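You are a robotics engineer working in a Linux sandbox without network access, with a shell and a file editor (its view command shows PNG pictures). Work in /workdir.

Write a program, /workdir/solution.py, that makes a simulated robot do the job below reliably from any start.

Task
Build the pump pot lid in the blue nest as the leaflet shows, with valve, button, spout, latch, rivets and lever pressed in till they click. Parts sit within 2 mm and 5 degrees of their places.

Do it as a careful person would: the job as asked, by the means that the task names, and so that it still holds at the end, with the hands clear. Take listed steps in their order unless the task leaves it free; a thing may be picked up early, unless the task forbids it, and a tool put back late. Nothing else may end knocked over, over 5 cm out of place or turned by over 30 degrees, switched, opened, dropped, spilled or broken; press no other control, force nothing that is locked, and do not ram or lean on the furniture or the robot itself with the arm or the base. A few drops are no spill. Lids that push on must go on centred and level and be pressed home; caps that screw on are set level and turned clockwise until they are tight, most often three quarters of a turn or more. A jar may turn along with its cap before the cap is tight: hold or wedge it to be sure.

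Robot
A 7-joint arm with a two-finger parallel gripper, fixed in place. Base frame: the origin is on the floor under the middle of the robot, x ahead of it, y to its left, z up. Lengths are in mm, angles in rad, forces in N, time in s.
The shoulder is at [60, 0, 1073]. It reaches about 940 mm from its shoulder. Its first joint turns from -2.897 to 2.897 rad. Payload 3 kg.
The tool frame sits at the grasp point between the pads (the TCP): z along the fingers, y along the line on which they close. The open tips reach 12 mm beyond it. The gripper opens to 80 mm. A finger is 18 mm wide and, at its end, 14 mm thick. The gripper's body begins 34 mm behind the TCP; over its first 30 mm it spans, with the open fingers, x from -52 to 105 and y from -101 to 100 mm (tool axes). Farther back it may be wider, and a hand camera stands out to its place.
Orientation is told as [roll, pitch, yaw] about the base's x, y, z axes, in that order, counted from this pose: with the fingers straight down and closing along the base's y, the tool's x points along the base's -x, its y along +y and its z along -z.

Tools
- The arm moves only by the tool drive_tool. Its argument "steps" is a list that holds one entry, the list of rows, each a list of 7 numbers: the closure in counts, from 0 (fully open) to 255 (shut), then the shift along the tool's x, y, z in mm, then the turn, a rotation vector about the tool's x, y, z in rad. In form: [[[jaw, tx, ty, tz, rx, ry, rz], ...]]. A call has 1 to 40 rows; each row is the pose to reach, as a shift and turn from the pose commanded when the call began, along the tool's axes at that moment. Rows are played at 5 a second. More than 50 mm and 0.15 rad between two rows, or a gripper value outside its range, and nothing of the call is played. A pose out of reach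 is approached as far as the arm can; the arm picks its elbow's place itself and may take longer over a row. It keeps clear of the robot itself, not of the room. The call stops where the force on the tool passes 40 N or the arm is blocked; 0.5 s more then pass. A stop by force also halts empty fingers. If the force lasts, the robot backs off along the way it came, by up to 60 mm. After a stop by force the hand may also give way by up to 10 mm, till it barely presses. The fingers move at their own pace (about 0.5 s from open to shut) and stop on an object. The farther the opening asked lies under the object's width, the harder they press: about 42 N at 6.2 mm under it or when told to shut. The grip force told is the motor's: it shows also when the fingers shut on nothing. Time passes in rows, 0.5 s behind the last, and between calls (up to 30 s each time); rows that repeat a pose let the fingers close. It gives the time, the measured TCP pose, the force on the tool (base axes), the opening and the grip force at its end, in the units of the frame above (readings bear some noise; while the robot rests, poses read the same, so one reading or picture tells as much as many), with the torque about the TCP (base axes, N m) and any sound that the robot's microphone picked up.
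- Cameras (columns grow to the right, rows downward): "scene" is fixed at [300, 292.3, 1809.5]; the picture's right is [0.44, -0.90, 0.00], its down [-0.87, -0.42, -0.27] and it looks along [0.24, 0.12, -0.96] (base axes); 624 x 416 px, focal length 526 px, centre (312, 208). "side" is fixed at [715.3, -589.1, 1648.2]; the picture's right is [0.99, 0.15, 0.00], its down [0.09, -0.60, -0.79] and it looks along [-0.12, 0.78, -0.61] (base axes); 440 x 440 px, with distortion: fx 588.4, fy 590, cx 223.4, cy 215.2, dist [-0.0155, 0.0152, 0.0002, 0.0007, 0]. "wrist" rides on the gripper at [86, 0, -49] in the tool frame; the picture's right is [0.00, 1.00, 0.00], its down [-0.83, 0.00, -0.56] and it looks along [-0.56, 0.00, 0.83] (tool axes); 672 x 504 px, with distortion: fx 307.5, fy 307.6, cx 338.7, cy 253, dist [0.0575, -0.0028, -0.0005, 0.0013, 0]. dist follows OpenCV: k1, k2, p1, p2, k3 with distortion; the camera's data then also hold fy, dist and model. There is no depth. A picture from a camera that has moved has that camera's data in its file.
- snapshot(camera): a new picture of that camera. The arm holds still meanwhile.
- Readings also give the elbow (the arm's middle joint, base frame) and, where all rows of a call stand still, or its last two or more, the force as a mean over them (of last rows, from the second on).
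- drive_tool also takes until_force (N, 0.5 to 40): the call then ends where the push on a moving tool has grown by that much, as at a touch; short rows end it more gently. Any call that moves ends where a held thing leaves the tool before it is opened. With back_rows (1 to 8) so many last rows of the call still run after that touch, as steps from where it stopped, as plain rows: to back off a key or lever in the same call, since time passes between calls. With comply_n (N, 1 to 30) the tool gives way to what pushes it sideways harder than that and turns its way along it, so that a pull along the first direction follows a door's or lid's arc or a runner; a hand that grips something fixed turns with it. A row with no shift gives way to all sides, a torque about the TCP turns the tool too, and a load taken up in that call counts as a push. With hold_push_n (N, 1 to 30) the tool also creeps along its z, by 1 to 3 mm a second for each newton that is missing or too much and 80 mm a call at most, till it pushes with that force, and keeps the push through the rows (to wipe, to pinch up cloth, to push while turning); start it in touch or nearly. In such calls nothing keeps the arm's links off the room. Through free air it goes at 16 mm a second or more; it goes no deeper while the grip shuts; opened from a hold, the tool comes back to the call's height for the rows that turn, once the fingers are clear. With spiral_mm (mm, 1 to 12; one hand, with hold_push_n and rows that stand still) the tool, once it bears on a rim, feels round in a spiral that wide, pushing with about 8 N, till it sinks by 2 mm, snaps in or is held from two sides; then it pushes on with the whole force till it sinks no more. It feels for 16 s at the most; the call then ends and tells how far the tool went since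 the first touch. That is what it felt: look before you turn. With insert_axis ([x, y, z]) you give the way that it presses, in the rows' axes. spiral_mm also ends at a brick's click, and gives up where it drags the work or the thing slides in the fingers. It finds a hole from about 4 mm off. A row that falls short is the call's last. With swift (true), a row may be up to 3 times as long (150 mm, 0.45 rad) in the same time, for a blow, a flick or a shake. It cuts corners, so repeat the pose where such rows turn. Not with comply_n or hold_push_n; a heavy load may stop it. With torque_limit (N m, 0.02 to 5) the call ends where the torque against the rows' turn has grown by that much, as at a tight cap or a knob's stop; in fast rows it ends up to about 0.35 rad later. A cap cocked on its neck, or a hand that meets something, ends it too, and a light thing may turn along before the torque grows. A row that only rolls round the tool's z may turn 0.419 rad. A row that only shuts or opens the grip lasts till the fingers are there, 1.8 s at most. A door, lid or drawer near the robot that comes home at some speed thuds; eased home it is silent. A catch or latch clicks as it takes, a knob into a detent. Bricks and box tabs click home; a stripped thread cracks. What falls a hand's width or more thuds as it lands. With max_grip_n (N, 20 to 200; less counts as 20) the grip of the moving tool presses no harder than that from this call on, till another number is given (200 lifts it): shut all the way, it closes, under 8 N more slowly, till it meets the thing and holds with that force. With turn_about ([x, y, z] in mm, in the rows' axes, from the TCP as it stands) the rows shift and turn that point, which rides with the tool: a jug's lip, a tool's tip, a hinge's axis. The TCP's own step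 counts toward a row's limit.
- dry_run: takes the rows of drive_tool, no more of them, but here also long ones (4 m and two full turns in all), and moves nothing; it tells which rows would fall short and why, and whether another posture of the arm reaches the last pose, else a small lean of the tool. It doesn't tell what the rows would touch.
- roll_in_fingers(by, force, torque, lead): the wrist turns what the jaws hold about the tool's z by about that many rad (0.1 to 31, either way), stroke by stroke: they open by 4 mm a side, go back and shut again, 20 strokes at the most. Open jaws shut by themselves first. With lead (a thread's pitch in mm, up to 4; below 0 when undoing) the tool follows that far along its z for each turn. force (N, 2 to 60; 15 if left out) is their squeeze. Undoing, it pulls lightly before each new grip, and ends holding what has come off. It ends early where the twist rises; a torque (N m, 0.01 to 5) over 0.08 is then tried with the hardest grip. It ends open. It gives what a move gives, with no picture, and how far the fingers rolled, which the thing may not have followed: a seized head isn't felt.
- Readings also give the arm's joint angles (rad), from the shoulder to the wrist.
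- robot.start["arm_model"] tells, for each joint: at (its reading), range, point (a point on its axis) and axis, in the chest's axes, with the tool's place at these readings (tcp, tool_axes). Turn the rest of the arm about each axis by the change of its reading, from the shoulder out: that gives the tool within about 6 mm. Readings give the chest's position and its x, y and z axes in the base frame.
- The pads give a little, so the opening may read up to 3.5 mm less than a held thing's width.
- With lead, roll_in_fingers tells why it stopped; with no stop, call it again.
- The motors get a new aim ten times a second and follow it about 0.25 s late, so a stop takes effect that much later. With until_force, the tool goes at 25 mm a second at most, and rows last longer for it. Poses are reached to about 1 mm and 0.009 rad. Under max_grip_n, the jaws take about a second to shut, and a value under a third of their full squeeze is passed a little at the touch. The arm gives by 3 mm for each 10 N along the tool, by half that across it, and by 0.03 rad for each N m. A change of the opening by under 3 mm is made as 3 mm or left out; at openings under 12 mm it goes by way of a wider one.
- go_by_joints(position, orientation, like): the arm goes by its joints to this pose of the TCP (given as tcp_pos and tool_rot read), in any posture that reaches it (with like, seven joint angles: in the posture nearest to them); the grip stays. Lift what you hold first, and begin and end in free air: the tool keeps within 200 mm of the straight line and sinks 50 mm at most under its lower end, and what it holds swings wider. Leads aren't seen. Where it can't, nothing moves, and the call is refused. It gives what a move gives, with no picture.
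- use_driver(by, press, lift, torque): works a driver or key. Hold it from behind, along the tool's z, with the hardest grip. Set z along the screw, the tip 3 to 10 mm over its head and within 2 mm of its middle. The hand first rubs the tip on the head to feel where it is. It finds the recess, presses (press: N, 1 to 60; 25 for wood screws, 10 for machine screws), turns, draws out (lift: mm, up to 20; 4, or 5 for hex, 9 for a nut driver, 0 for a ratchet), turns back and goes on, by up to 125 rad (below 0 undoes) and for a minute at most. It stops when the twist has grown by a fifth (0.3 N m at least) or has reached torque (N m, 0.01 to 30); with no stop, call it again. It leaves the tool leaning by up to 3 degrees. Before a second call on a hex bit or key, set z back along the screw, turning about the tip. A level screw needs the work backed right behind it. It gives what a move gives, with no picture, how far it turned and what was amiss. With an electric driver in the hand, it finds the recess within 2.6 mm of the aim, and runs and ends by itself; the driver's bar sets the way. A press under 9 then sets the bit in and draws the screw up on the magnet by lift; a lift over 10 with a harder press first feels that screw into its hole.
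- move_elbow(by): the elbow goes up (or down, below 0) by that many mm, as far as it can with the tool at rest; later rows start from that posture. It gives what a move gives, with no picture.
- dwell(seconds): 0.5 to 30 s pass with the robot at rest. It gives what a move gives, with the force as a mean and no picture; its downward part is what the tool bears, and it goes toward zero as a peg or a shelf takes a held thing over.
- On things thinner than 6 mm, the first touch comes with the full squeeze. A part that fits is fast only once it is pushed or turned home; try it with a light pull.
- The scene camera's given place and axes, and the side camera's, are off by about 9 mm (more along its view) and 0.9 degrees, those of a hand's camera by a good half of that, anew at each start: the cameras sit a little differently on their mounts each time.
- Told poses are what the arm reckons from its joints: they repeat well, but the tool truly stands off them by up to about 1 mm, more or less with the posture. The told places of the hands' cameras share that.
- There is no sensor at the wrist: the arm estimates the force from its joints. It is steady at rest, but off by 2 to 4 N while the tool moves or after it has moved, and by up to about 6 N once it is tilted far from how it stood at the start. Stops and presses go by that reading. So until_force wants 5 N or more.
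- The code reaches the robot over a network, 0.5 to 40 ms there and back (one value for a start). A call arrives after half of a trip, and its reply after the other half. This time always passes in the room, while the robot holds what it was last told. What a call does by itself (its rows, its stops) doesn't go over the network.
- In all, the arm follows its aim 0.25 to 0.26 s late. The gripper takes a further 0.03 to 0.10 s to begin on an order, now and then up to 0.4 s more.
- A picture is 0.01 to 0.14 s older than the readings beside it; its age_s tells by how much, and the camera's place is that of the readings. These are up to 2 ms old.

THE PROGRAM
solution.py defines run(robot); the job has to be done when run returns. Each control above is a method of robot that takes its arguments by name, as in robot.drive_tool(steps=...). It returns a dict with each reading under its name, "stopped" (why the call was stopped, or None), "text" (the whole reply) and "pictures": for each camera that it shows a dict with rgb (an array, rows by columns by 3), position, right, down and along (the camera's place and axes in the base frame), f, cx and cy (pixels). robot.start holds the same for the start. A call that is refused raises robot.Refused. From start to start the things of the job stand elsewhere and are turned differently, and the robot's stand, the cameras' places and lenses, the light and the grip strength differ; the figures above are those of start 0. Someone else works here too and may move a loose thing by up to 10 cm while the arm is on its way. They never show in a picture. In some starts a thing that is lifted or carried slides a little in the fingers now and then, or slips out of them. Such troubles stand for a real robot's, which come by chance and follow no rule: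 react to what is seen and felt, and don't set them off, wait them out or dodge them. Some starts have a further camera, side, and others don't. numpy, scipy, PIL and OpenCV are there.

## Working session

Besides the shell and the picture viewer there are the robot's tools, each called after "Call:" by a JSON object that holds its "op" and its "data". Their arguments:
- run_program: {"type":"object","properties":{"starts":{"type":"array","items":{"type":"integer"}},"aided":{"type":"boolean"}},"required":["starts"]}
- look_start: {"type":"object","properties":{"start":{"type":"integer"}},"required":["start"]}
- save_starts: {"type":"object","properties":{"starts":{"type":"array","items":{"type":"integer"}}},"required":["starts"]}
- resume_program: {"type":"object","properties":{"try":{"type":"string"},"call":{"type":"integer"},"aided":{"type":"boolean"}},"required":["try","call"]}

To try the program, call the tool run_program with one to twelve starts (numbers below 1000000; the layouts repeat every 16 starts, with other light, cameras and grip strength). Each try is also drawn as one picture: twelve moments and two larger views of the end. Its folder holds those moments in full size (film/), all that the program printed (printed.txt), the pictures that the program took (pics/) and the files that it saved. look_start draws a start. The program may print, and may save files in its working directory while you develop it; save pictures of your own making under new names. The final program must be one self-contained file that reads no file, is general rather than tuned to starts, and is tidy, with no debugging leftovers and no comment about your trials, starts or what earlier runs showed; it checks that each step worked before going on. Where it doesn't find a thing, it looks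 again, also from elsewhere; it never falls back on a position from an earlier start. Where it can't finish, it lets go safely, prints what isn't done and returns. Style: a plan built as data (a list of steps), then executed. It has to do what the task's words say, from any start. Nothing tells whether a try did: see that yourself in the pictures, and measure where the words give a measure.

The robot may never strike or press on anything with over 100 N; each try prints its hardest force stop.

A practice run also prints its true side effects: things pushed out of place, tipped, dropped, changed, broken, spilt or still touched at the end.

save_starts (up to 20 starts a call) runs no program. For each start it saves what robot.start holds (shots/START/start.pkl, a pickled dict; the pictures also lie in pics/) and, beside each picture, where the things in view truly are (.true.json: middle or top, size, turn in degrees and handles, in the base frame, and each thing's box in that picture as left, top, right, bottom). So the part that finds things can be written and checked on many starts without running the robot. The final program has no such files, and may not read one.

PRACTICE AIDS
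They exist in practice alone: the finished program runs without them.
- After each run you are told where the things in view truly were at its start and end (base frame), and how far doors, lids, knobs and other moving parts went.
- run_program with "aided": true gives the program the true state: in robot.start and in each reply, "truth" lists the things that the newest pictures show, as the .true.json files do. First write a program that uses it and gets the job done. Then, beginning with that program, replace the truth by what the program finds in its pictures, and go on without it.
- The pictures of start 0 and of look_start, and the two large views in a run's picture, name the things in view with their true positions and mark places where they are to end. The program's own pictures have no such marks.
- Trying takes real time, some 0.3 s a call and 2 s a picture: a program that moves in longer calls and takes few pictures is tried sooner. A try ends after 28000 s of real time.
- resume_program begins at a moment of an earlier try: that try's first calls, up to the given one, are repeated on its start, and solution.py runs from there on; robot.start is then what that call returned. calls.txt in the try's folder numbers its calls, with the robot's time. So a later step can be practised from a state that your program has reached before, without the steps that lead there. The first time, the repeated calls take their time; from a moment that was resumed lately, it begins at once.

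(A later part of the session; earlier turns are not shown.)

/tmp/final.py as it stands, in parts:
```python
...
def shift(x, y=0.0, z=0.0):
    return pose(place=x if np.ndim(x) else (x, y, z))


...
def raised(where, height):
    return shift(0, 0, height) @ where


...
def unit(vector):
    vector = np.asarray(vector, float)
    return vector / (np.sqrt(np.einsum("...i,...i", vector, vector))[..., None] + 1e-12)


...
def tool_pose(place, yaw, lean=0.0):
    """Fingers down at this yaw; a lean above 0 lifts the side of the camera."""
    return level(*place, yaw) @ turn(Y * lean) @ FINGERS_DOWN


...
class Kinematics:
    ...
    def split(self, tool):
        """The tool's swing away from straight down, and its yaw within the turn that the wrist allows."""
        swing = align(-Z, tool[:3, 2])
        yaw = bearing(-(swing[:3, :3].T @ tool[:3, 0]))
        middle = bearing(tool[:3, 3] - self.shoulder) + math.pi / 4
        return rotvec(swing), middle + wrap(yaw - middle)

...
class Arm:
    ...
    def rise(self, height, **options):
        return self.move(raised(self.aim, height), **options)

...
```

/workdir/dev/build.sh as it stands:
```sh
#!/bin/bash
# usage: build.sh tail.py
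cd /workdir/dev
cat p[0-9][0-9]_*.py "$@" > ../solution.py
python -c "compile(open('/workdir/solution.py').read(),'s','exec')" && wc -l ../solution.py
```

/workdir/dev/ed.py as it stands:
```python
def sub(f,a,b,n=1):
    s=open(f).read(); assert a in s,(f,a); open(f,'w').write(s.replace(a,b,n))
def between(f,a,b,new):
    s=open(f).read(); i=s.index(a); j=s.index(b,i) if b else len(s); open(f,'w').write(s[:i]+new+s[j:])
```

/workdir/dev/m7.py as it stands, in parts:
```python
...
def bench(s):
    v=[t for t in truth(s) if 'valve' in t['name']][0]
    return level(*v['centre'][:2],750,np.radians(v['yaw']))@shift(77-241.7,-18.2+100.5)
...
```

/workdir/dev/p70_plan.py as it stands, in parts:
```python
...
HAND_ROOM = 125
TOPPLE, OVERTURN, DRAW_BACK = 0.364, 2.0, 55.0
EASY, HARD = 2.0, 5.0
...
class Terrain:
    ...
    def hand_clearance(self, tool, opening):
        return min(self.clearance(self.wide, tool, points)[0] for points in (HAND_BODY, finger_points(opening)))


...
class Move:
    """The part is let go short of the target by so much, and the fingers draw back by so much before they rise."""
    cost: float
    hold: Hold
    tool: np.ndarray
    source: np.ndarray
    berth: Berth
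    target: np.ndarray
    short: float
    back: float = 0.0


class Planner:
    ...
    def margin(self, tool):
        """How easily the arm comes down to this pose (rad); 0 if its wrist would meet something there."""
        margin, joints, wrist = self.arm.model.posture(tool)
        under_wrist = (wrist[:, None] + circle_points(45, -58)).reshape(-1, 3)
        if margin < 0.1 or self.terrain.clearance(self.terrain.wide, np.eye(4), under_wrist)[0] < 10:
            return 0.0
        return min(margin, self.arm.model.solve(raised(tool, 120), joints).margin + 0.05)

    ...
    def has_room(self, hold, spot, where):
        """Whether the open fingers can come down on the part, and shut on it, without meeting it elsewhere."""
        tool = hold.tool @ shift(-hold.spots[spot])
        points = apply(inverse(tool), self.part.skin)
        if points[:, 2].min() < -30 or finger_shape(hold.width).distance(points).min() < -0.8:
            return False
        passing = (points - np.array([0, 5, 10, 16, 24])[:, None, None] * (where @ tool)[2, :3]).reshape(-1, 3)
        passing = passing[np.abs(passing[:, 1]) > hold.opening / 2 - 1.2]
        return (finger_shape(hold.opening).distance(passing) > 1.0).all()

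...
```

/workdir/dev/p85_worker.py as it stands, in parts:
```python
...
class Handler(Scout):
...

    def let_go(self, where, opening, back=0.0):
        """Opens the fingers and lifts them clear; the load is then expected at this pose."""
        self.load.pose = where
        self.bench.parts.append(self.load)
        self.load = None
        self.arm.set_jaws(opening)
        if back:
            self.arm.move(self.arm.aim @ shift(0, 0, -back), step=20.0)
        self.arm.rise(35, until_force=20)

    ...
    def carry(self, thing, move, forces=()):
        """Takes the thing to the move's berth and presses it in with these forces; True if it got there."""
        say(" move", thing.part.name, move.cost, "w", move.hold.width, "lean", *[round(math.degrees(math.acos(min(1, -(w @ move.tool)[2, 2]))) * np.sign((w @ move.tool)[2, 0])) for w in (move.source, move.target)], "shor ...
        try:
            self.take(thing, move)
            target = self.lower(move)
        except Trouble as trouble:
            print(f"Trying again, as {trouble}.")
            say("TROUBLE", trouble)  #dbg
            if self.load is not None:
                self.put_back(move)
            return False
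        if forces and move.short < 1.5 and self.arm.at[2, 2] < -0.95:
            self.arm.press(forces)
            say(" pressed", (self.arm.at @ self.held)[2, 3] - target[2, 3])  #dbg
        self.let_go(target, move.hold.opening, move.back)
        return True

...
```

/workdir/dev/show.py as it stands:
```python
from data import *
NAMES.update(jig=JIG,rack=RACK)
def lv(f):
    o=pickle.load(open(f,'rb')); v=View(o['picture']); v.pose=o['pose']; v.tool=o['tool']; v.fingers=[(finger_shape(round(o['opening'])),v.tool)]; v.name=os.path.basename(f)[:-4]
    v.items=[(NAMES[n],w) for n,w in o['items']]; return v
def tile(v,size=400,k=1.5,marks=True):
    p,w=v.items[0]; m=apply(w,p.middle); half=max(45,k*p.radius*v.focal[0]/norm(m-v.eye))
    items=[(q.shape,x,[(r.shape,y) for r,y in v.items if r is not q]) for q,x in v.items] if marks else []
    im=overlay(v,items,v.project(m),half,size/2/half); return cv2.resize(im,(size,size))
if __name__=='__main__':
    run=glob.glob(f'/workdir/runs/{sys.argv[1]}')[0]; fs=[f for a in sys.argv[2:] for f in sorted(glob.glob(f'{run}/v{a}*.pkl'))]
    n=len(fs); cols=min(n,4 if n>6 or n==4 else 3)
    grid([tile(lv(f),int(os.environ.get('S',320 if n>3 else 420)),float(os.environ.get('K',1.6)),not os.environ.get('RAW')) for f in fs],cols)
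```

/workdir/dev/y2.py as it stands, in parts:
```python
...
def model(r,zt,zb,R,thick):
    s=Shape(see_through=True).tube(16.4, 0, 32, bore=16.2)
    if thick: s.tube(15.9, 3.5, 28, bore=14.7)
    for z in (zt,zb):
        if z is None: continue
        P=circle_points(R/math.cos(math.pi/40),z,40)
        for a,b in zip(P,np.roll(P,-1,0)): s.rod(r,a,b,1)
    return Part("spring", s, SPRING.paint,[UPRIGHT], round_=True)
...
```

```bash
cd /workdir/dev; cat p50_arm.py; cut -c1-200 mktail.py; cut -c1-200 a7.py
```

```text
# ---------------------------------------------------------------------------
# The arm
# ---------------------------------------------------------------------------

FINGERS_DOWN = np.diag([-1.0, 1.0, -1.0, 1.0])
FULL_OPENING = 80.0
TIP = 12.0
GIVE = 0.4


LOG = []  #dbg
KNOWN = ("t", "tcp_pos", "tool_rot", "wrist_force", "wrist_torque", "gripper_width", "gripper_force", "joint angles", "elbow", "joints allow a turn about the tool's z of", "chest position", "chest axes", "mean force", "stops so far")  #dbg
class Trouble(Exception):
    """A step did not go as it should."""


def tool_pose(place, yaw, lean=0.0):
    """Fingers down at this yaw; a lean above 0 lifts the side of the camera."""
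    return level(*place, yaw) @ turn(Y * lean) @ FINGERS_DOWN


@functools.cache
def finger_shape(opening):
    shape = Shape(blur=0.7)
    for half, inner, outer, z0, z1 in ((9, 0, 14, -6, TIP), (9.5, 7, 21, -14, -6), (10.5, 12, 27, -24, -14),
                                       (10.5, 2, 27, -38, -24)):
        for side in (-1, 1):
            shape.box(-half, half, *sorted((side * (opening / 2 + inner), side * (opening / 2 + outer))), z0, z1)
    return shape


@functools.cache
def finger_points(opening):
    """Points on the fingers: close together at the tips, wider apart behind them."""
    shape = finger_shape(opening)
    return np.vstack(list(shape.skins(3.6))[:2] + list(shape.skins(7.0))[2:])


def make_hand_body():
    shape = Shape().box(-22, 22, -101, 101, -50, -35).box(-32, 32, -102, 102, -100, -50)
    shape.box(-52, -22, -24, 24, -85, -44).box(74, 97, -22, 22, -76, -44).box(32, 105, -22, 22, -90, -62)
    return shape.tube(46, -165, -100).box(30, 85, -75, 75, -160, -108).tube(62, -280, -165)


HAND_BODY = make_hand_body().skin(8.0)


Posture = collections.namedtuple("Posture", "margin joints wrist")


class Kinematics:
    """The arm's joints, to foresee whether a pose is in easy reach and where the wrist then is."""

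    def __init__(self, start):
        model = start["arm_model"]
        chest = pose(np.array(start["chest axes"], float).T, start["chest position"])
        self.home = np.array(model["at"])
        self.low, self.high = np.array(model["range"]).T
        self.points = apply(chest, model["point"])
        self.axes = unit(np.array(model["axis"]) @ chest[:3, :3].T)
        self.tool = chest @ pose(Rotation.from_matrix(np.array(model["tool_axes"]).T).as_matrix(), model["tcp"])
        self.shoulder = self.points[0]
        self.twists = np.zeros((len(self.home), 4, 4))
        self.twists[:, :3, :3] = np.cross(np.eye(3), self.axes[:, None])
        self.twists[:, :3, 3] = np.cross(self.points, self.axes)

    def forward(self, joints):
        """The tool's pose, and a point on each joint's axis and its direction."""
        turns = (joints - self.home)[:, None, None]
        links = np.eye(4) + np.sin(turns) * self.twists + (1 - np.cos(turns)) * (self.twists @ self.twists)
        chain = np.array(list(itertools.accumulate(links, np.matmul)))
        points, axes = (np.einsum("kij,kj->ki", chain[:, :3, :3], vectors) for vectors in (self.points, self.axes))
        return chain[-1] @ self.tool, points + chain[:, :3, 3], axes

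    def split(self, tool):
        """The tool's swing away from straight down, and its yaw within the turn that the wrist allows."""
        swing = align(-Z, tool[:3, 2])
        yaw = bearing(-(swing[:3, :3].T @ tool[:3, 0]))
        middle = bearing(tool[:3, 3] - self.shoulder) + math.pi / 4
        return rotvec(swing), middle + wrap(yaw - middle)

    def solve(self, tool, joints):
        """The posture next to these joint angles that reaches the pose without a swing of the elbow.

        Its margin (rad) tells how far it is from a joint's end or a dead point; wrist holds points inside the wrist.
        """
        joints, free = np.array(joints, float), [0, 1, 3, 4, 5, 6]
        for _ in range(25):
            reached, points, axes = self.forward(joints)
            swing = cv2.Rodrigues(tool[:3, :3] @ reached[:3, :3].T)[0][:, 0]
            error = np.r_[(tool[:3, 3] - reached[:3, 3]) / 300, swing]
            slopes = np.c_[np.cross(axes, reached[:3, 3] - points) / 300, axes].T
            if norm(error) < 0.003:
                middle = (self.low + self.high) / 2
                joints = middle + wrap(joints - middle)
                elbow_bend, agility = joints[3] - 0.55, 3 * (np.linalg.svd(slopes, compute_uv=False)[-1] - 0.07)
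                wrist = points[5] + np.array([75 * axes[5], -75 * axes[5], 100 * unit(points[3] - points[5])])
                return Posture(min(*(joints - self.low), *(self.high - joints), elbow_bend, agility), joints, wrist)
            step = np.linalg.solve(slopes[:, free].T @ slopes[:, free] + 0.002 * np.eye(6), slopes[:, free].T @ error)
            joints[free] += step * min(1.0, 0.5 / norm(step))
        return Posture(-np.inf, joints, tool[None, :3, 3])

    def steer(self, joints, place):
        """These joint angles, with those of the shoulder and the elbow changed to bring the tool to the place."""
        joints, free = np.array(joints), [0, 1, 3]
        for _ in range(6):
            reached, points, axes = self.forward(joints)
            slopes = np.cross(axes, reached[:3, 3] - points)[free]
            joints[free] += np.linalg.solve(slopes @ slopes.T + 900 * np.eye(3), slopes @ (place - reached[:3, 3]))
        return joints

    def posture(self, tool):
        """The easiest posture for the pose with the elbow up; the wrist can be bent either way."""
        heading = bearing(tool[:3, 3] - self.shoulder)
        usual = self.solve(tool, [heading, 0.4, 0.0, 2.0, 0.0, 0.8, heading - self.split(tool)[1]])
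        if not -1 < usual.margin < 0.3 or usual.joints[5] > 0.6:
            return usual
        flipped = self.solve(tool, usual.joints + (0, 0, 0, 0, math.pi, -2 * usual.joints[5], math.pi))
        return max(usual, flipped, key=lambda posture: posture.margin)


class Arm:
    """Moves the tool. at is where it is, aim where it was told to be; short moves are reckoned from the aim."""

    def __init__(self, robot):
        self.robot = robot
        self.model = Kinematics(robot.start)
        self.jaw = self.counts(robot.start["gripper_width"])
        self.bias = np.zeros(6)
        self.clicks, self.pops, self.emptied = 0, 0, False
        self._read(robot.start)
        self.aim = self.at

    @staticmethod
    def counts(opening):
        return float(np.clip(round(255 * (1 - opening / FULL_OPENING)), 0, 255))

    def _read(self, reply):
        self.told = pose(Rotation.from_euler("xyz", reply["tool_rot"]).as_matrix(), reply["tcp_pos"]) @ FINGERS_DOWN
        self.force, self.joints = np.array(reply["wrist_force"], float), np.array(reply["joint angles"], float)
        self.opening = float(reply["gripper_width"])
        self.stopped = bool(reply["stopped"]) or "out of reach" in reply["text"] or "leant" in reply["text"]
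        self.knocked = "passed its limit" in reply["text"] or "blocked" in reply["text"]
        heard = " ".join(line for line in reply["text"].splitlines() if line.startswith("heard"))
        self.clicks += heard.count("snap") + heard.count("click")
        self.pops += heard.count("pop")
        self.emptied |= "left the tool" in reply["text"]
        self.reply = reply  #dbg
        LOG.append((reply["t"], np.round(self.at[:3, 3], 1), reply["wrist_force"], self.opening, np.round(reply["joint angles"], 2).tolist(), [l.replace("the force on the tool changed by as much as was asked; the commanded pose now lies on the row's line, as far along as the tool got", "touch").split("; the commanded")[0] for l in reply["text"].splitlines() if l.split(":")[0] not in KNOWN]))  #dbg

    @property
    def at(self):
        return nudge(self.told, self.bias)

    @property
    def yaw(self):
        return self.model.split(self.at)[1]

    def learn(self, tool):
        """Takes over the tool's pose from the hand's camera, which tells it more finely."""
        self.bias, self.aim = difference(tool, self.told), tool

    def play(self, poses, **options):
        local = [inverse(self.aim) @ goal for goal in poses]
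        rows = [[self.jaw, *map(float, step[:3, 3]), *map(float, rotvec(step))] for step in local]
        self._read(self.robot.drive_tool(steps=[rows], **options))
        far = norm(local[-1][:3, 3]) + 300 * norm(rotvec(local[-1])) > 70
        self.aim = self.at if far or self.stopped or "spiral_mm" in options else poses[-1]

    def between(self, a, b, step=45.0, angle=0.13):
        """Poses on the straight way from a to b, the wrist turning the way that its range allows."""
        (swing_a, yaw_a), (swing_b, yaw_b) = self.model.split(a), self.model.split(b)
        turned = math.hypot(yaw_b - yaw_a, norm(swing_b - swing_a)) * 1.1
        count = int(max(1, math.ceil(norm(b[:3, 3] - a[:3, 3]) / step), math.ceil(turned / angle)))
        return [shift(a[:3, 3] + share * (b[:3, 3] - a[:3, 3])) @ turn(swing_a + share * (swing_b - swing_a))
                @ tool_pose((0, 0, 0), yaw_a + share * (yaw_b - yaw_a)) for share in np.arange(1, count + 1) / count]

    def move(self, goal, step=45.0, opening=None, **options):
        """Goes straight to the goal; True unless it was stopped or fell short."""
        if opening is not None:
            self.jaw = self.counts(opening)
        while True:
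            poses = self.between(self.aim, goal, step)
            count = 40 if norm(rotvec(inverse(self.aim) @ poses[0])) < 0.06 else 20
            self.play(poses[:count], **options)
            if self.stopped or len(poses) <= count:
                return not self.stopped

    def rise(self, height, **options):
        return self.move(raised(self.aim, height), **options)

    def rest(self):
        self.play([self.aim])

    def legs_through(self, stops, like):
        """For each leg from stop to stop, joint angles close together; no legs where the straight way must do.

        Of the stops in between only the places count, while the wrist passes on to a posture like the given one.
        """
        first, last = self.model.solve(stops[0], self.joints), self.model.solve(stops[-1], like)
        change = last.joints - first.joints
        if first.margin < -1 or last.margin < 0.03 or len(stops) == 2 and np.abs(change).max() < 0.3:
            return []
        shares = (1 - np.cos(np.linspace(0, math.pi, len(stops)))) / 2
        joints = [self.model.steer(first.joints + share * change, stop[:3, 3]) for share, stop in zip(shares, stops)]
        return [np.linspace(a, b, 2 + int(np.abs(b - a).max() / 0.02)) for a, b in zip(joints, joints[1:])]

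    def sweep(self, way, goal):
        """Goes by the joints along this way to the goal, in pieces short enough to keep to it and to be accepted."""
        pieces = max(1, math.ceil(np.abs(way[-1] - way[0])[:6].max() / 1.2))
        reached, *stops = np.linspace(way[0], way[-1], pieces + 1)
        while stops:
            tool = (goal if len(stops) == 1 else self.model.forward(stops[0])[0]) @ FINGERS_DOWN
            euler = Rotation.from_matrix(tool[:3, :3]).as_euler("xyz")
            try:
                self._read(self.robot.go_by_joints(position=tool[:3, 3].tolist(), orientation=euler.tolist(),
                                                   like=stops[0].tolist()))
            except self.robot.Refused:
                if np.abs(stops[0] - reached).max() < 0.5:
                    raise
                stops.insert(0, (reached + stops[0]) / 2)
                continue
            reached, self.aim = stops.pop(0), self.at
            if self.stopped:
                return False
        return True

    def press(self, forces):
        """Pushes straight down with each of the forces in turn until something clicks; then eases off."""
        clicks, aim, start, idle = self.clicks, self.aim, self.at[:3, 3], self.force[2]
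        for force in forces:
            drift = (self.at[:3, 3] - start) * (1, 1, 0)
            deeper = np.clip(GIVE * (force + idle - self.force[2]), 1.0, 8.0)
            if not self.move(shift(-np.clip(drift, -1.5, 1.5) - deeper * Z) @ self.aim, step=3.0):
                return
            (self.clicks > clicks or force == forces[-1]) and say("   pushing", aim[2, 3] - self.aim[2, 3], self.at[:3, 3] - start, self.force, LOG[-1][-1])  #dbg
            if self.clicks > clicks:
                break
        self.move(raised(aim, self.at[2, 3] - aim[2, 3]))

    def feel_in(self, radius):
        """Presses lightly downward and feels round for the hole."""
        self.play([self.aim] * 2, hold_push_n=8, spiral_mm=radius, insert_axis=[float(-k) for k in self.at[2, :3]])

    def set_jaws(self, opening, **options):
        self.jaw = self.counts(opening)
        self.play([self.aim], **options)
import sys,pickle,zlib,base64,glob,numpy as np
run,first=sys.argv[1],int(sys.argv[2])
d=pickle.load(open(glob.glob(f'/workdir/runs/{run}')[0]+'/state_end.pkl','rb'))
for k in ('room','inland','foreign'): d[k]=np.minimum(d[k],255).round().astype(np.uint8)
d.pop('start')
blob=base64.b64encode(zlib.compress(pickle.dumps(d))).decode()
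open('tail_r.py','w').write(f'''

def run(robot):
    import base64, zlib
    d = pickle.loads(zlib.decompress(base64.b64decode("{blob}")))
    N = {{p.name: p for p in (JIG, RACK, HOUSING, VALVE, SPRING, BELLOWS, BUTTON, SPOUT, LATCH, COVER, RIVET, LEVER)}}
    w = Builder(robot); b = w.bench = Bench(d["jig"], w.arm.model.shoulder); w.mount = d["mount"]; b.area = d["area"]
    b.room, b.inland, b.foreign = [d[k].astype(np.float32) for k in ("room", "inland", "foreign")]
    b.fixtures += [Thing(N[n], p) for n, p in d["fixtures"][1:]]; b.rack = next(t for t in b.fixtures if t.part is RACK)
    b.parts = [Thing(N[n], p) for n, p in d["parts"]]
    w.clicked = [t for t in b.fixtures if any(s.part is t.part and s.clicks for s in PLAN)]; w.arm.clicks = len(w.clicked)
    try:
        for step in PLAN[{first}:{first}+{int(sys.argv[3])}]:
            w.build(step); w.secure()
        print("built")
    except Trouble as t:
        print("Stopped", t)
    finally:
        w.dump("end"); open("log.txt", "w").write("\\n".join(" ".join(map(str, row)) for row in LOG))
    w.withdraw()
''')
from v2 import *
from y5 import desc
import time
for run,names in (('031_start79',('155','156')),('029_start72',('137','138'))):
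    V=lambda *n: [lv(glob.glob(f'/workdir/runs/{run}/v{k}*')[0]) for k in n]
    w,b=restore(run); b.parts=[t for t in b.parts if t.part is not COVER]; p=COVER
    t=b.find(V(*names),p)[0]; b.polish(t); b.parts.append(t); print(t.middle,tilt(t.pose))
    base=next(x for x in b.fixtures if x.part is HOUSING); seat=Berth(base.pose@shift(0,0,50.8),base,24)
    pose0=t.pose
    for a in (0,.3,.6,.9):
        t.pose=pose0@turn(Z*a); t0=time.time(); r=w.choose_move(t,[seat]); m=r and r[1]
        print(f'{time.time()-t0:.1f}s', r and r[0].part.name, desc(m), m and (apply(inverse(m.tool),m.hold.tool[:3,3]).round(1), m.target[:3,3].round(), round(float(apply(m.tool,finger_points(3))[:,2]
```

```bash
cd /workdir/dev; export OMP_NUM_THREADS=1; cat > e.py <<'EOF'
from ed import *
f='p70_plan.py'
sub(f,'TOPPLE, OVERTURN, DRAW_BACK = 0.364, 2.0, 55.0','TOPPLE, OVERTURN, RETREAT = 0.364, 2.0, 110.0')
sub(f,'''    """The part is let go short of the target by so much, and the fingers draw back by so much before they rise."""''',
'''    """The part is let go short of the target by so much; if a retreat is given, the tool goes there before it rises."""''')
sub(f,'''    back: float = 0.0
''','''    retreat: np.ndarray = None
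''')
sub(f,'''                tool = hold.tool @ shift(-hold.spots[spot])
                drawn_back = raised(berth.pose, short[spot]) @ tool @ shift(0, 0, -DRAW_BACK)
                if giving[spot] + taking[spot] < np.inf and self.terrain.hand_clearance(drawn_back, hold.opening) > 8:
                    moves.append(Move(giving[spot] + taking[spot], hold, tool, source, berth, berth.pose, short[spot],
                                      DRAW_BACK))
        return min(moves, key=lambda move: move.cost, default=None)
''','''                moves.append(Move(taking[spot] + giving[spot], hold, hold.tool @ shift(-hold.spots[spot]), source,
                                  berth, berth.pose, short[spot]))
        for move in sorted((move for move in moves if move.cost < np.inf), key=lambda move: move.cost):
            last = raised(move.target, move.short) @ move.tool
            x, y, _ = last[:3, 3] - RETREAT * unit(last[:3, 2] * (1, 1, 0))
            move.retreat = tool_pose((x, y, self.bench.top + 25), self.arm.model.split(last)[1])
            if self.margin(move.retreat) > 0.1 and all(self.terrain.hand_clearance(tool, move.hold.opening) > 5
                                                       for tool in self.arm.between(last, move.retreat)[2:]):
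                return move
        return None
''')
f='p85_worker.py'
sub(f,'def let_go(self, where, opening, back=0.0):','def let_go(self, where, opening, retreat=None):')
sub(f,'''        if back:
            self.arm.move(self.arm.aim @ shift(0, 0, -back), step=20.0)
''','''        if retreat is not None:
            self.arm.move(retreat)
''')
sub(f,'move.hold.opening, move.back)','move.hold.opening, move.retreat)')
EOF
python e.py; ./build.sh; cat a7.py; python a7.py
```

```text
2568 ../solution.py
from v2 import *
from y5 import desc
import time
for run,names in (('031_start79',('155','156')),('029_start72',('137','138'))):
    V=lambda *n: [lv(glob.glob(f'/workdir/runs/{run}/v{k}*')[0]) for k in n]
    w,b=restore(run); b.parts=[t for t in b.parts if t.part is not COVER]; p=COVER
    t=b.find(V(*names),p)[0]; b.polish(t); b.parts.append(t); print(t.middle,tilt(t.pose))
    base=next(x for x in b.fixtures if x.part is HOUSING); seat=Berth(base.pose@shift(0,0,50.8),base,24)
    pose0=t.pose
    for a in (0,.3,.6,.9):
        t.pose=pose0@turn(Z*a); t0=time.time(); r=w.choose_move(t,[seat]); m=r and r[1]
        print(f'{time.time()-t0:.1f}s', r and r[0].part.name, desc(m), m and (apply(inverse(m.tool),m.hold.tool[:3,3]).round(1), m.target[:3,3].round(), round(float(apply(m.tool,finger_points(3))[:,2].max()),1), round(float(COVER.shape.distance(apply(m.tool,HAND_BODY)).min()),1), round(float(COVER.shape.distance(apply(m.tool,finger_points(m.hold.opening))).min()),1), round(float(COVER.shape.distance(apply(m.tool,finger_points(m.hold.width))).min()),1), w.arm.model.posture(m.source@m.tool).joints.round(1), w.arm.model.posture(m.target@m.tool).joints.round(1)))
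[318.67722809 565.07330916 764.88350597] 3.1354789386387827
4.2s cover (0.88, 2.7, [-40, 74], 0.0, None, 0.42) (array([6., 0., 9.]), array([215., 575., 800.]), 5.7, 21.9, 1.8, -0.3, array([ 1.2,  1.2,  0. ,  0.9,  0.2,  1.7, -2.9]), array([ 1.6,  0.7,  0. ,  2. , -1.9,  1.1, -0.4]))
3.9s cover (0.66, 2.7, [-40, 74], 0.0, None, 0.42) (array([6., 0., 9.]), array([215., 575., 800.]), 5.7, 21.9, 1.8, -0.3, array([ 1.2,  0.6,  0. ,  2.1,  2.1,  0.3, -2.5]), array([ 1.5,  0.6,  0. ,  2.3, -2.1,  1.2, -0.2]))
4.0s cover (0.57, 2.7, [-40, 74], 0.0, None, 0.42) (array([6., 0., 9.]), array([215., 575., 800.]), 5.7, 21.9, 1.8, -0.3, array([ 1.3,  1.1,  0. ,  1.1, -0.1,  1.7, -3.2]), array([ 1.6,  0.7,  0. ,  2. , -1.9,  1.1, -0.4]))
2.9s cover (0.75, 2.7, [-40, 74], 0.0, None, 0.42) (array([6., 0., 9.]), array([215., 575., 800.]), 5.7, 21.9, 1.8, -0.3, array([ 1.2,  1.1,  0. ,  1. ,  0.1,  1.7, -3. ]), array([ 1.6,  0.7,  0. ,  2. , -1.9,  1.1, -0.4]))
[585.00718827 473.65826566 765.28666286] 3.1401324584088672
3.3s cover (0.58, 2.7, [-40, 74], 0.0, None, 0.42) (array([6., 0., 9.]), array([181., 609., 801.]), 5.7, 21.9, 1.8, -0.3, array([ 0.6,  0.8,  0. ,  1.7,  0.9,  1. , -2.3]), array([ 1.6,  0.6,  0. ,  2.2, -2. ,  1.2, -0.3]))
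3.7s cover (0.59, 2.7, [-40, 74], 0.0, None, 0.42) (array([6., 0., 9.]), array([181., 609., 801.]), 5.7, 21.9, 1.8, -0.3, array([ 0.6,  1. ,  0. ,  1.3,  0.9,  0.9, -2. ]), array([ 1.7,  0.8,  0. ,  1.9, -1.8,  1.1, -0.5]))
3.6s cover (0.57, 2.7, [-40, 74], 0.0, None, 0.42) (array([6., 0., 9.]), array([181., 609., 801.]), 5.7, 21.9, 1.8, -0.3, array([ 0.5,  1. ,  0. ,  1.3,  0.6,  1.3, -2.4]), array([ 1.6,  0.6,  0. ,  2.2, -2. ,  1.2, -0.3]))
3.3s cover (0.58, 2.7, [-40, 74], 0.0, None, 0.42) (array([6., 0., 9.]), array([181., 609., 801.]), 5.7, 21.9, 1.8, -0.3, array([ 0.6,  0.9,  0. ,  1.6,  0.8,  1.1, -2.3]), array([ 1.6,  0.6,  0. ,  2.2, -2. ,  1.2, -0.3]))
```

```bash
cd /workdir/dev; cat p40_parts.py; cat a6.py; cat v2.py
```

```text
# ---------------------------------------------------------------------------
# The jig, the rack and the parts. Each part's z points up once it is built in,
# and its -y toward the spout.
# ---------------------------------------------------------------------------

PLATE_TOP, NEST_TOP, RACK_TOP, BORE = 8.0, 26.0, 30.2, 22.6
LABEL_MIDDLE, LABEL_REACH = (0, -91, PLATE_TOP), (28, 8)
RIVET_PLACES = [polar(42, math.radians(degrees))[:2] for degrees in (60, 180, 300)]
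RACK_HOLES = [(-77, -22), (-37, -22), (3, -22)]


class Part:
    """A shape with its colours and the ways in which it rests on a flat top.

    rests are turns of the part; the first is the way in which it usually lies. slumps are ways in which it
    may also end after a fall, propped on its peg.
    peg is its length below its origin, of which proud stays out of the rack; holes are x, y and yaw there.
    lying and upturned stand in for it in pictures while it is so; echoes are shifts along z under which it looks alike.
    """
    lying, upturned, echoes = None, None, (0.0,)

    def __init__(self, name, shape, paint, rests=(np.eye(4),), slumps=(), round_=False, peg=0.0, proud=0.0, holes=()):
        self.name, self.shape, self.paint, self.round, self.peg, self.proud = name, shape, paint, round_, peg, proud
        self.sockets = [level(x, y, RACK_TOP + proud, yaw) for x, y, yaw in holes]
        self.skin = shape.skin(3.0)
        self.middle = (self.skin.min(0) + self.skin.max(0)) / 2
        self.radius = float(np.linalg.norm(self.skin - self.middle, axis=1).max())
        top = self.skin[self.skin[:, 2] > self.skin[:, 2].max() - 0.3]
        self.crown = (top.min(0) + top.max(0)) / 2
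        self.rests = [self.laid(rest) for rest in rests]
        self.slumps = [self.laid(slump) for slump in slumps]

    def laid(self, turned):
        """The part turned so, with its middle over the origin and its lowest point on the level of the origin."""
        middle = apply(turned, self.middle)
        return shift(-middle[0], -middle[1], -apply(turned, self.skin)[:, 2].min()) @ turned

    def crust(self):
        return self.shape.crust()

    def as_seen(self, where):
        return (self if where[2, 2] > 0.5 else self.lying if where[2, 2] > -0.5 else self.upturned) or self

    def angle_between(self, a, b):
        if self.round:
            return math.acos(np.clip(a[:3, 2] @ b[:3, 2], -1, 1))
        return norm(rotvec(a @ inverse(b)))

    def lies_flat(self, where):
        ups = np.array([rest[2, :3] for rest in self.rests + self.slumps]) - where[2, :3]
        return np.linalg.norm(ups[:, 2 * self.round:], axis=1).min() < 0.08

    def resting_poses(self, place):
        """All the ways to rest with its middle over this place of a top."""
        count = 36 if self.radius < 40 else 60
        return [level(*place, yaw) @ rest for rest in self.rests + self.slumps
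                for yaw in ([0.0] if self.round and abs(rest[2, 2]) > 0.9 else angles(count))]


UPRIGHT, UPSIDE_DOWN = np.eye(4), turn(X * math.pi)
ON_FRONT, ON_BACK = turn(X * math.pi / 2), turn(X * -math.pi / 2)
ON_RIGHT, ON_LEFT = turn(Y * math.pi / 2), turn(Y * -math.pi / 2)


def make_jig():
    shape = Shape().box(-62, 62, -98, 58, 0, PLATE_TOP).frame(-61.7, 61.7, -97.8, 57.6, PLATE_TOP)
    shape.tube(46, PLATE_TOP, NEST_TOP - 0.7, bore=BORE).ring(46, NEST_TOP - 0.7).ring(46, PLATE_TOP + 0.05)
    shape.flank(46, 9, 25).ring(BORE, PLATE_TOP + 0.05)
    for x in (-17, 17):
        shape.tube(4.5, PLATE_TOP, 47, (x, -68)).flank(4.45, 12, 42, (x, -68), 10)
    plate = np.array([(x, y, PLATE_TOP) for x in (-54, -40, 40, 54) for y in (-80, -60, 44)])
    return Part("jig", shape, [("blue", circle_points(34, NEST_TOP)), ("pale", plate)])


def make_rack():
    shape = Shape().box(-99, 99, -42, 42, 0, RACK_TOP).box(-102, 102, -45, 45, 0, 4)
    shape.frame(-98.9, 98.9, -41.9, 41.9, RACK_TOP).frame(6.35, 27.65, 17, 23, RACK_TOP, 1)
    for at, radius in [(hole, 3.45) for hole in RACK_HOLES] + [((71, -12), 4.95), ((71, 4), 3.45)]:
        shape.ring(radius, RACK_TOP, at, 1, 20)
    top = np.array([(x, y, RACK_TOP) for x in (-57, -15, 45, 88) for y in (-33, -5, 33)])
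    return Part("rack", shape, [("grey", top)])


def make_housing():
    shape = Shape().tube(51.7, 14, 58, bore=49.3).tube(51.7, 14, 18).tube(22, 0, 14).tube(11.7, 18, 28, bore=4.5)
    shape.ring(51.4, 58).ring(49.3, 58, sign=1).flank(51.8, 22, 55)
    shape.ring(11.6, 28.05, sign=-1).ring(30.1, 23.7, count=40)
    for at in RIVET_PLACES:
        shape.tube(7, 18, 58, at, bore=4.2).ring(7, 58.05, at, -1, 24).ring(3.35, 57, at, 1, 14)
    shape.box(-12, 12, -91, -51, 22, 38).outline([(-12, -55), (-12, -90.9), (12, -90.9), (12, -55)], 38.05, count=16)
    shape.ring(4.8, 38.05, (0, -81), 1, 20).ring(3.35, 38.05, (0, -65), 1, 16)
    shape.line((-12, -91, 22), (-12, -55, 22), count=8).line((12, -91, 22), (12, -55, 22), count=8)
    shape.outline([(12.8, 53), (12.8, 63.5), (-12.8, 63.5), (-12.8, 53)], 48.05, count=10)
    shape.box(-12.8, 12.8, 51, 63.5, 22, 48).frame(-10.5, 10.5, 55.3, 61.6, 48.05, 1, 7)
    body = np.vstack([circle_points(46, 45), circle_points(25, 25, 8), line_points((0, -58, 30), (0, -86, 30), 8)])
    return Part("housing", shape, [("dark", body)])


def cover_shape(z, sign):
    """The cover with the holes in one of its faces; seen from below, an edge's sign is the other way round."""
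    shape = Shape().tube(55, 0, 7.5, bore=52.3).tube(55, 7.5, 9.6, bore=26.2).tube(29.4, 9.6, 28.4, bore=26.2)
    for at in RIVET_PLACES:
        shape.ring(3.3, z, at, sign, 20)
    return shape.frame(38.85, 45.15, -3.15, 3.15, z, sign, 6).ring(55, 9.5).ring(26.2, 28.3)


def make_cover():
    shape = cover_shape(10.1, 1).ring(55, 0.7).ring(29.4, 28.3).flank(29.4, 12, 27, count=8).ring(26.2, 8.7, sign=1)
    shape.outline([(0, -50.2), (5.6, -37), (-5.6, -37), (0, -50.2)], 10.1, -1, 12)
    arrow = np.array([(x, y, 10.1) for x, y in ((0, -39), (0, -41), (0, -43), (-1.5, -39.5), (1.5, -39.5))])
    cover = Part("cover", shape, [("blue", circle_points(49, 10, 14)), ("pale", arrow)])
    cover.upturned = Part("cover", cover_shape(7.4, -1).ring(55, 0).ring(27.3, 7.4, sign=-1), cover.paint[:1])
    return cover


def make_valve():
    shape = Shape().tube(9, 0, 11.2).tube(7.5, 11.2, 12.7).tube(4.5, -10, 0)
    shape.ring(9, 0.05).ring(9, 11.2).ring(7.5, 12.7).ring(2.1, 12.7, sign=1, count=10)
    shape.flank(9, 0, 11).flank(4.5, -9, 0).ring(3.7, -10)
    return Part("valve", shape, [("green", circle_points(5, 6, 8))], [ON_RIGHT, UPSIDE_DOWN],
                [turn(Y * 1.15), UPRIGHT], round_=True, peg=10, holes=[(-77.2, 18.2, 0)])


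def make_coil():
    """The upper arcs of a lying spring's turns; for the way in which it has rolled, a shift along it makes up."""
    shape, pitch = Shape(see_through=True).tube(16.4, 0, 32, bore=16.2), 7.7
    arcs = [np.array([polar(-15.3, angle) + Z * (16 + pitch * (count + angle / math.tau))
                      for angle in np.linspace(-1, 1, 17)]) for count in (-1, 0, 1)]
    for arc in arcs:
        shape.wire(1.0, arc)
    coil = Part("coil", shape, [("wire", np.vstack([arc[2:-2] for arc in arcs]))])
    coil.echoes = (0.0, -pitch, pitch)
    return coil


def make_spring():
    shape = Shape(see_through=True).tube(16.4, 0, 32, bore=16.2).tube(15.9, 3.5, 28, bore=14.7)
    for z in (1.2, 30.8):
        shape.wire(0.95, [polar(15.25, angle) + Z * z for angle in np.linspace(0, math.tau, 49)])
    ends = np.vstack([circle_points(15.3, 30.8, 24), circle_points(15.3, 1.2, 8)])
    spring = Part("spring", shape, [("wire", ends)], [UPRIGHT, ON_RIGHT], round_=True)
    spring.lying = make_coil()
    return spring


def make_bellows():
    shape = Shape().tube(28, 2, 39.2).tube(26, 0, 2, bore=22.3).ring(28, 39).ring(28, 1.2).flank(28, 3, 37)
    shape.ring(12.3, 39.6, sign=1, count=70).ring(20.2, 1.9, sign=-1, count=70)
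    body = np.vstack([circle_points(21, 38), circle_points(24, 10, 8)])
    bellows = Part("bellows", shape, [("pale", body)], [UPRIGHT, ON_RIGHT, UPSIDE_DOWN], round_=True)
    bellows.upturned = Part("bellows", shape, [("pale", circle_points(25, 0))])
    return bellows


def make_button():
    shape = Shape().tube(25, 0, 18.6).tube(18, 18.6, 21.7).tube(11.5, -7, 0)
    shape.ring(25.1, 18.6).ring(25.1, 0.3).flank(25.1, 1, 18, count=8).ring(17.8, 21.8)
    shape.ring(11.5, -7).flank(11.5, -7, 0)
    return Part("button", shape, [("grey", circle_points(21.5, 19))], [UPRIGHT, ON_RIGHT, UPSIDE_DOWN], round_=True)


def make_spout():
    shape = Shape().box(-10.6, 10.6, 0, 23, 1, 11).box(-10, 10, 0, 23.6, 1, 11).box(-10, 10, 0, 23, 0.4, 11.6)
    shape.box(-2, 2, -8.6, 0, 1, 11).box(-2, 2, -8, 0, 0.4, 11.6)
    half = [(10, 23)] + [(2 + 8 * math.cos(angle), -8 * math.sin(angle)) for angle in np.linspace(0, math.pi / 2, 5)]
    rim = half + [(-x, y) for x, y in half[::-1]] + half[:1]
    for (a, b), z in itertools.product(zip(rim, rim[1:]), (1, 11)):
        shape.rod(0.6, (*a, z), (*b, z), int(math.dist(a, b) / 2.5))
    for side in (-1, 1):
        shape.tube(8.6, 1, 11, (2 * side, 0)).tube(8, 0.4, 11.6, (2 * side, 0))
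        shape.flank(8.6, 1, 11, (2 * side, 0), 4).flank(0.6, 1, 11, (10 * side, 23), 4)
    for radius, length, at in ((4.55, 24.8, (0, 0)), (3.05, 10.8, (0, 16))):
        shape.tube(radius, 1.5 - length, 0, at).tube(radius - 1.3, -length, 1.5 - length, at)
        shape.flank(radius, 1.5 - length, -1, at)
        shape.ring(radius - 1.3, -length, at).ring(radius, 1.5 - length, at, count=12)
    pins = np.vstack([line_points((0, 0, -8), (0, 0, -22)), line_points((0, 16, -5), (0, 16, -9), 3)])
    return Part("spout", shape, [("pale", pins)], [ON_LEFT, ON_RIGHT, UPSIDE_DOWN, ON_BACK],
                [turn(Y * 1.33), turn(Y * -1.33), turn(X * -1.23)], peg=24.8, holes=[(71, -12, 0)])


def make_latch():
    shape = Shape().block(-9.8, 9.8, -2.5, 2.5, -26.8, 1.2).pillow(2.6, -12, 12, -2.5, 11.4, 0, 13.2)
    blade = [line_points((x, 0, -24), (x, 0, -3), 4) for x in (-6, 6)]
    body = np.vstack([*blade, line_points((-8, 4, 6), (8, 4, 6), 4)])
    return Part("latch", shape, [("red", body)], [ON_FRONT, turn(X * -1.27), ON_RIGHT, ON_LEFT, UPSIDE_DOWN],
                [UPRIGHT], peg=26.8, proud=10.3, holes=[(17, 20, 0), (17, 20, math.pi)])


def make_rivet():
    shape = Shape().tube(6.5, 0, 8.4).tube(5.15, 8.4, 10.1).tube(3, -12.5, 0).tube(1.6, -14.1, -12.5)
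    shape.flank(6.5, 0, 8.4, count=8).ring(6.5, 0, count=24).ring(5.15, 10.1, count=24).ring(6.5, 8.4, count=12)
    shape.flank(3, -12.5, 0, count=10).ring(1.6, -14.1, count=10)
    body = np.vstack([line_points((0, 0, -11), (0, 0, -3), 4), circle_points(3, 5, 5)])
    return Part("rivet", shape, [("pale", body)], [ON_RIGHT, UPSIDE_DOWN], [UPRIGHT], round_=True,
                peg=14.1, holes=[(*hole, 0) for hole in RACK_HOLES])


def make_lever():
    shape = Shape().tube(7.5, 0, 12.4).tube(6.1, 12.4, 13.9).ring(7.5, 0.05).ring(7.5, 12.4).ring(6.1, 13.9)
    shape.flank(7.5, 0, 12.4).block(-4, 4, -22.2, -6.5, 0.8, 10.2).block(-2.9, 2.9, -2.9, 2.9, -9, 0, 3)
    body = np.vstack([circle_points(4, 7, 6), line_points((0, -9, 6), (0, -19, 6), 4)])
    return Part("lever", shape, [("yellow", body)], [ON_RIGHT @ turn(Z * 0.16), ON_LEFT @ turn(Z * -0.16), UPSIDE_DOWN],
                [turn(X * 0.47), UPRIGHT], peg=9, holes=[(-33.1, 24.2, k * math.pi / 2) for k in range(4)])


JIG, RACK = make_jig(), make_rack()
HOUSING, VALVE, SPRING, BELLOWS, BUTTON = make_housing(), make_valve(), make_spring(), make_bellows(), make_button()
SPOUT, LATCH, COVER, RIVET, LEVER = make_spout(), make_latch(), make_cover(), make_rivet(), make_lever()
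from a3 import *
test('031_start78',HOUSING,(306,645,786),[('089','090'),('091','092'),('093','094','095','096'),('097','098','099','100')])
test('029_start66',COVER,(575,447,798),[('141','142'),('143','144'),('145','146','147','148')])
from st import *
def at(run,names,place,half=70,size=400,extra=()):
    ims=[]
    for n in names:
        v=lv(glob.glob(f'/workdir/runs/{run}/v{n}*')[0]); px=v.project(np.array(place,float)); h=half*v.focal[0]/norm(v.eye-place)
        ims.append(cv2.resize(overlay(v,list(extra),px,h,size/2/h),(size,size)))
    return ims
if __name__=='__main__':
    grid(at('027_start54',['087','091','127','128'],(225,677,767))+at('027_start64',['168','171','172','173'],(718,411,764),110)+at('027_start55',['107','108','109','110'],(381,475,793))+at('027_start62',['240','241','256','257'],(441,628,824),40),4)
```

```bash
cd /workdir/dev; export OMP_NUM_THREADS=1; cat a3.py; cat st.py; cat y5.py | head -20; tail -30 /workdir/runs/031_start74/say.txt | cut -c1-220
```

```text
from v2 import *
import time
def test(run,p,true,groups):
    V=lambda *n: [lv(glob.glob(f'/workdir/runs/{run}/v{k}*')[0]) for k in n]
    w,b=restore(run); b.parts=[t for t in b.parts if t.part is not p]; true=np.array(true); ims=[]
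    for names in groups:
        vs=V(*names); t0=time.time(); f=b.find(vs,p); print(run,p.name,names, f'{time.time()-t0:.1f}s')
        for t in f: print(f"   {t.score:.2f} e{edge_match(t.views,p,t.pose,b.solids()):.2f} c{colour_match(t.views,p,t.pose,b.solids()):.2f} {(t.middle-true).round(1)} tilt {math.degrees(tilt(t.pose)):.0f} gap {b.gap(p,t.pose):.1f} y {t.pose[:3,1].round(2)}")
        if f and not ims: ims+=at(run,names[:2],true,p.radius*1.4,400,[(p.shape,f[0].pose,b.solids())])
    return ims
if __name__=='__main__':
    ims=test('031_start74',BELLOWS,(265,657,770),[('094','095'),('092','093')])
    ims+=test('031_start78',HOUSING,(306,645,786),[('089','090'),('091','092'),('093','094','095','096')])
    ims+=test('031_start79',COVER,(320,564,764),[('155','156'),('157','158'),('159','160','161','162')])
    ims+=test('029_start72',COVER,(585,474,764),[('137','138'),('139','140','141','142')])
    grid(ims,4)
from show import *
class R:
    def __init__(s,start): s.start=start
def scene(s): return next(v for v in load(s) if v.tag=='scene')
def restore(run,tag="end"):
    run=glob.glob(f'/workdir/runs/{run}')[0]; d=pickle.load(open(f'{run}/state_{tag}.pkl','rb'))
    w=Builder(R(d['start'])); b=w.bench=Bench(d['jig'],w.arm.model.shoulder); pad=lambda a: np.pad(a,((0,0),((b.area.shape[1]-a.shape[1])//2,)*2)); b.room,b.foreign,b.area,b.inland=[pad(a) for a in (d['room'],d['foreign'],d['area'],d.get('inland',d['room']))]; w.mount=d['mount']; w.arm.told=w.arm.aim=d['at']
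    b.fixtures+=[Thing(NAMES[n],p) for n,p in d['fixtures'][1:]]; b.rack=next((t for t in b.fixtures if t.part is RACK),None); b.parts=[Thing(NAMES[n],p) for n,p in d['parts']]
    w.views=[lv(f) for f in sorted(glob.glob(run+'/v*survey.pkl'))]
    return w,b
def chart(b):
    im=np.dstack([b.area*80,np.minimum(b.room*3,255),np.minimum(b.foreign*2,255)]).astype(np.uint8)
    for th in b.things: im[b.cells(th.skin)]=255
    return np.ascontiguousarray(im[::-1])
if __name__=='__main__':
    grid([chart(restore(r,'survey')[1]) for r in sys.argv[1:]],2)
from st import *
def desc(m): return m and (round(float(m.cost),2),round(float(m.hold.width),1),[int(round(math.degrees(math.acos(min(1,-(x@m.tool)[2,2])))*np.sign((x@m.tool)[2,0]))) for x in (m.source,m.target)],round(float(m.short),1),m.berth.base and m.berth.base.part.name,round(float(m.target[2,2]),2))
if __name__=='__main__':
    for p,g in GRIPS.items():
        for c,*_ in g:
            first = unit(np.cross(c, Y if abs(c[2]) > 0.9 else np.cross(c, Z))); assert abs(first@c)<1e-6 and abs(norm(first)-1)<1e-6
    for run,part in (('028_start54',LATCH),('027_start55',VALVE)):
        w,b=restore(run); th=next(t for t in b.parts if t.part is part); h=next(t for t in b.fixtures if t.part is HOUSING)
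        st=next(s for s in PLAN if s.part is part); seat=Berth(h.pose@st.seat,h,st.entry,st.slack,st.tips); t=time.time()
        r=w.choose_move(th,[seat]); print(run,r and (r[0].part.name,desc(r[1])),time.time()-t); t=time.time()
        s=Planner(b,w.arm,th).best_shove(); print('shove',s and ((s[1]-s[0])[:3,3].round(),s[2],s[0][2,2]),time.time()-t)
 route [(122, 45), (145, 45), (165, 20), (185, 52), (200, 59), (212, 90), (222, 91), (230, 91)]
 load 142 0.48 [0.3 -0.3 -0.3] [.00 .03 -.00] err [-0.2 0.7 -1.3]
 base 0.74 [0.2 -0.2 .11 -.00 -.00 .00]
 near [-0.4 .01] [.11 -0.2]
 down [0.3 .12 30.9] [-0.3 -0.3 1.4] ['stopped in row 5: touch']
 FEEL [0.4 -1.6 30.4] [0.6 -.10 8.6] ['since the first touch: [0.0, -1.4, -0.5]']
 load 143 0.54 [0.4 -0.5 0.9] [-.00 .00 .00] err [0.3 0.7 -0.7]
 base 0.75 [-0.9 -1.2 .08 -.00 -.00 .01]
 near [-0.6 -0.2] [-0.3 .12]
 down [-0.3 -.01 31.1] [-1.0 0.2 1.3] ['stopped in row 5: touch']
 FEEL [-0.2 -1.0 30.6] [.00 -0.6 8.3] ['since the first touch: [0.1, -1.1, -0.6]']
TROUBLE the bellows doesn't go in
 route [(227, 91), (200, 91), (177, 91), (157, 65), (142, 31), (130, 20), (122, 20)]
inspect bellows 144 [(0.66, 0), (0.66, 0), (0.66, 0)] err []
 move bellows 1.42 w 56 lean 35 35 short 1.56 HOUSING
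 hover 146 0.75 [-.05 -.08 0.2]
 grip 54.70 56 [-.10 0.5 .00]
 route [(122, 21), (145, 20), (165, 20), (185, 20), (200, 21), (212, 90), (222, 90), (230, 91)]
 load 147 0.73 [-.09 .00 0.2] [.00 .01 .00] err [1.0 0.6 -0.4]
 base 0.76 [0.6 .11 .04 .00 .00 .00]
 near [0.2 -0.4] [0.4 -0.9]
 down [0.7 -.11 31.8] [0.6 -1.4 1.2] ['stopped in row 5: touch']
 FEEL [0.8 -0.5 31.2] [-0.6 -0.2 7.4] ['since the first touch: [0.1, -0.7, -0.6]']
 load 148 0.73 [.06 -.11 0.6] [-.00 .01 -.00] err [0.7 0.4 -1.1]
 base 0.76 [0.6 -1.3 .04 .00 .00 -.00]
 near [0.6 -0.7] [0.7 -1.1]
 down [0.6 -.09 32.1] [1.0 -1.5 1.2] ['stopped in row 5: touch']
 FEEL [1.5 -0.6 31.2] [1.1 0.6 6.8] ['since the first touch: [0.9, -0.6, -0.6]']
TROUBLE the bellows doesn't go in
 route [(227, 91), (220, 90), (210, 90), (197, 21), (182, 20), (165, 20), (145, 20), (122, 21)]
```

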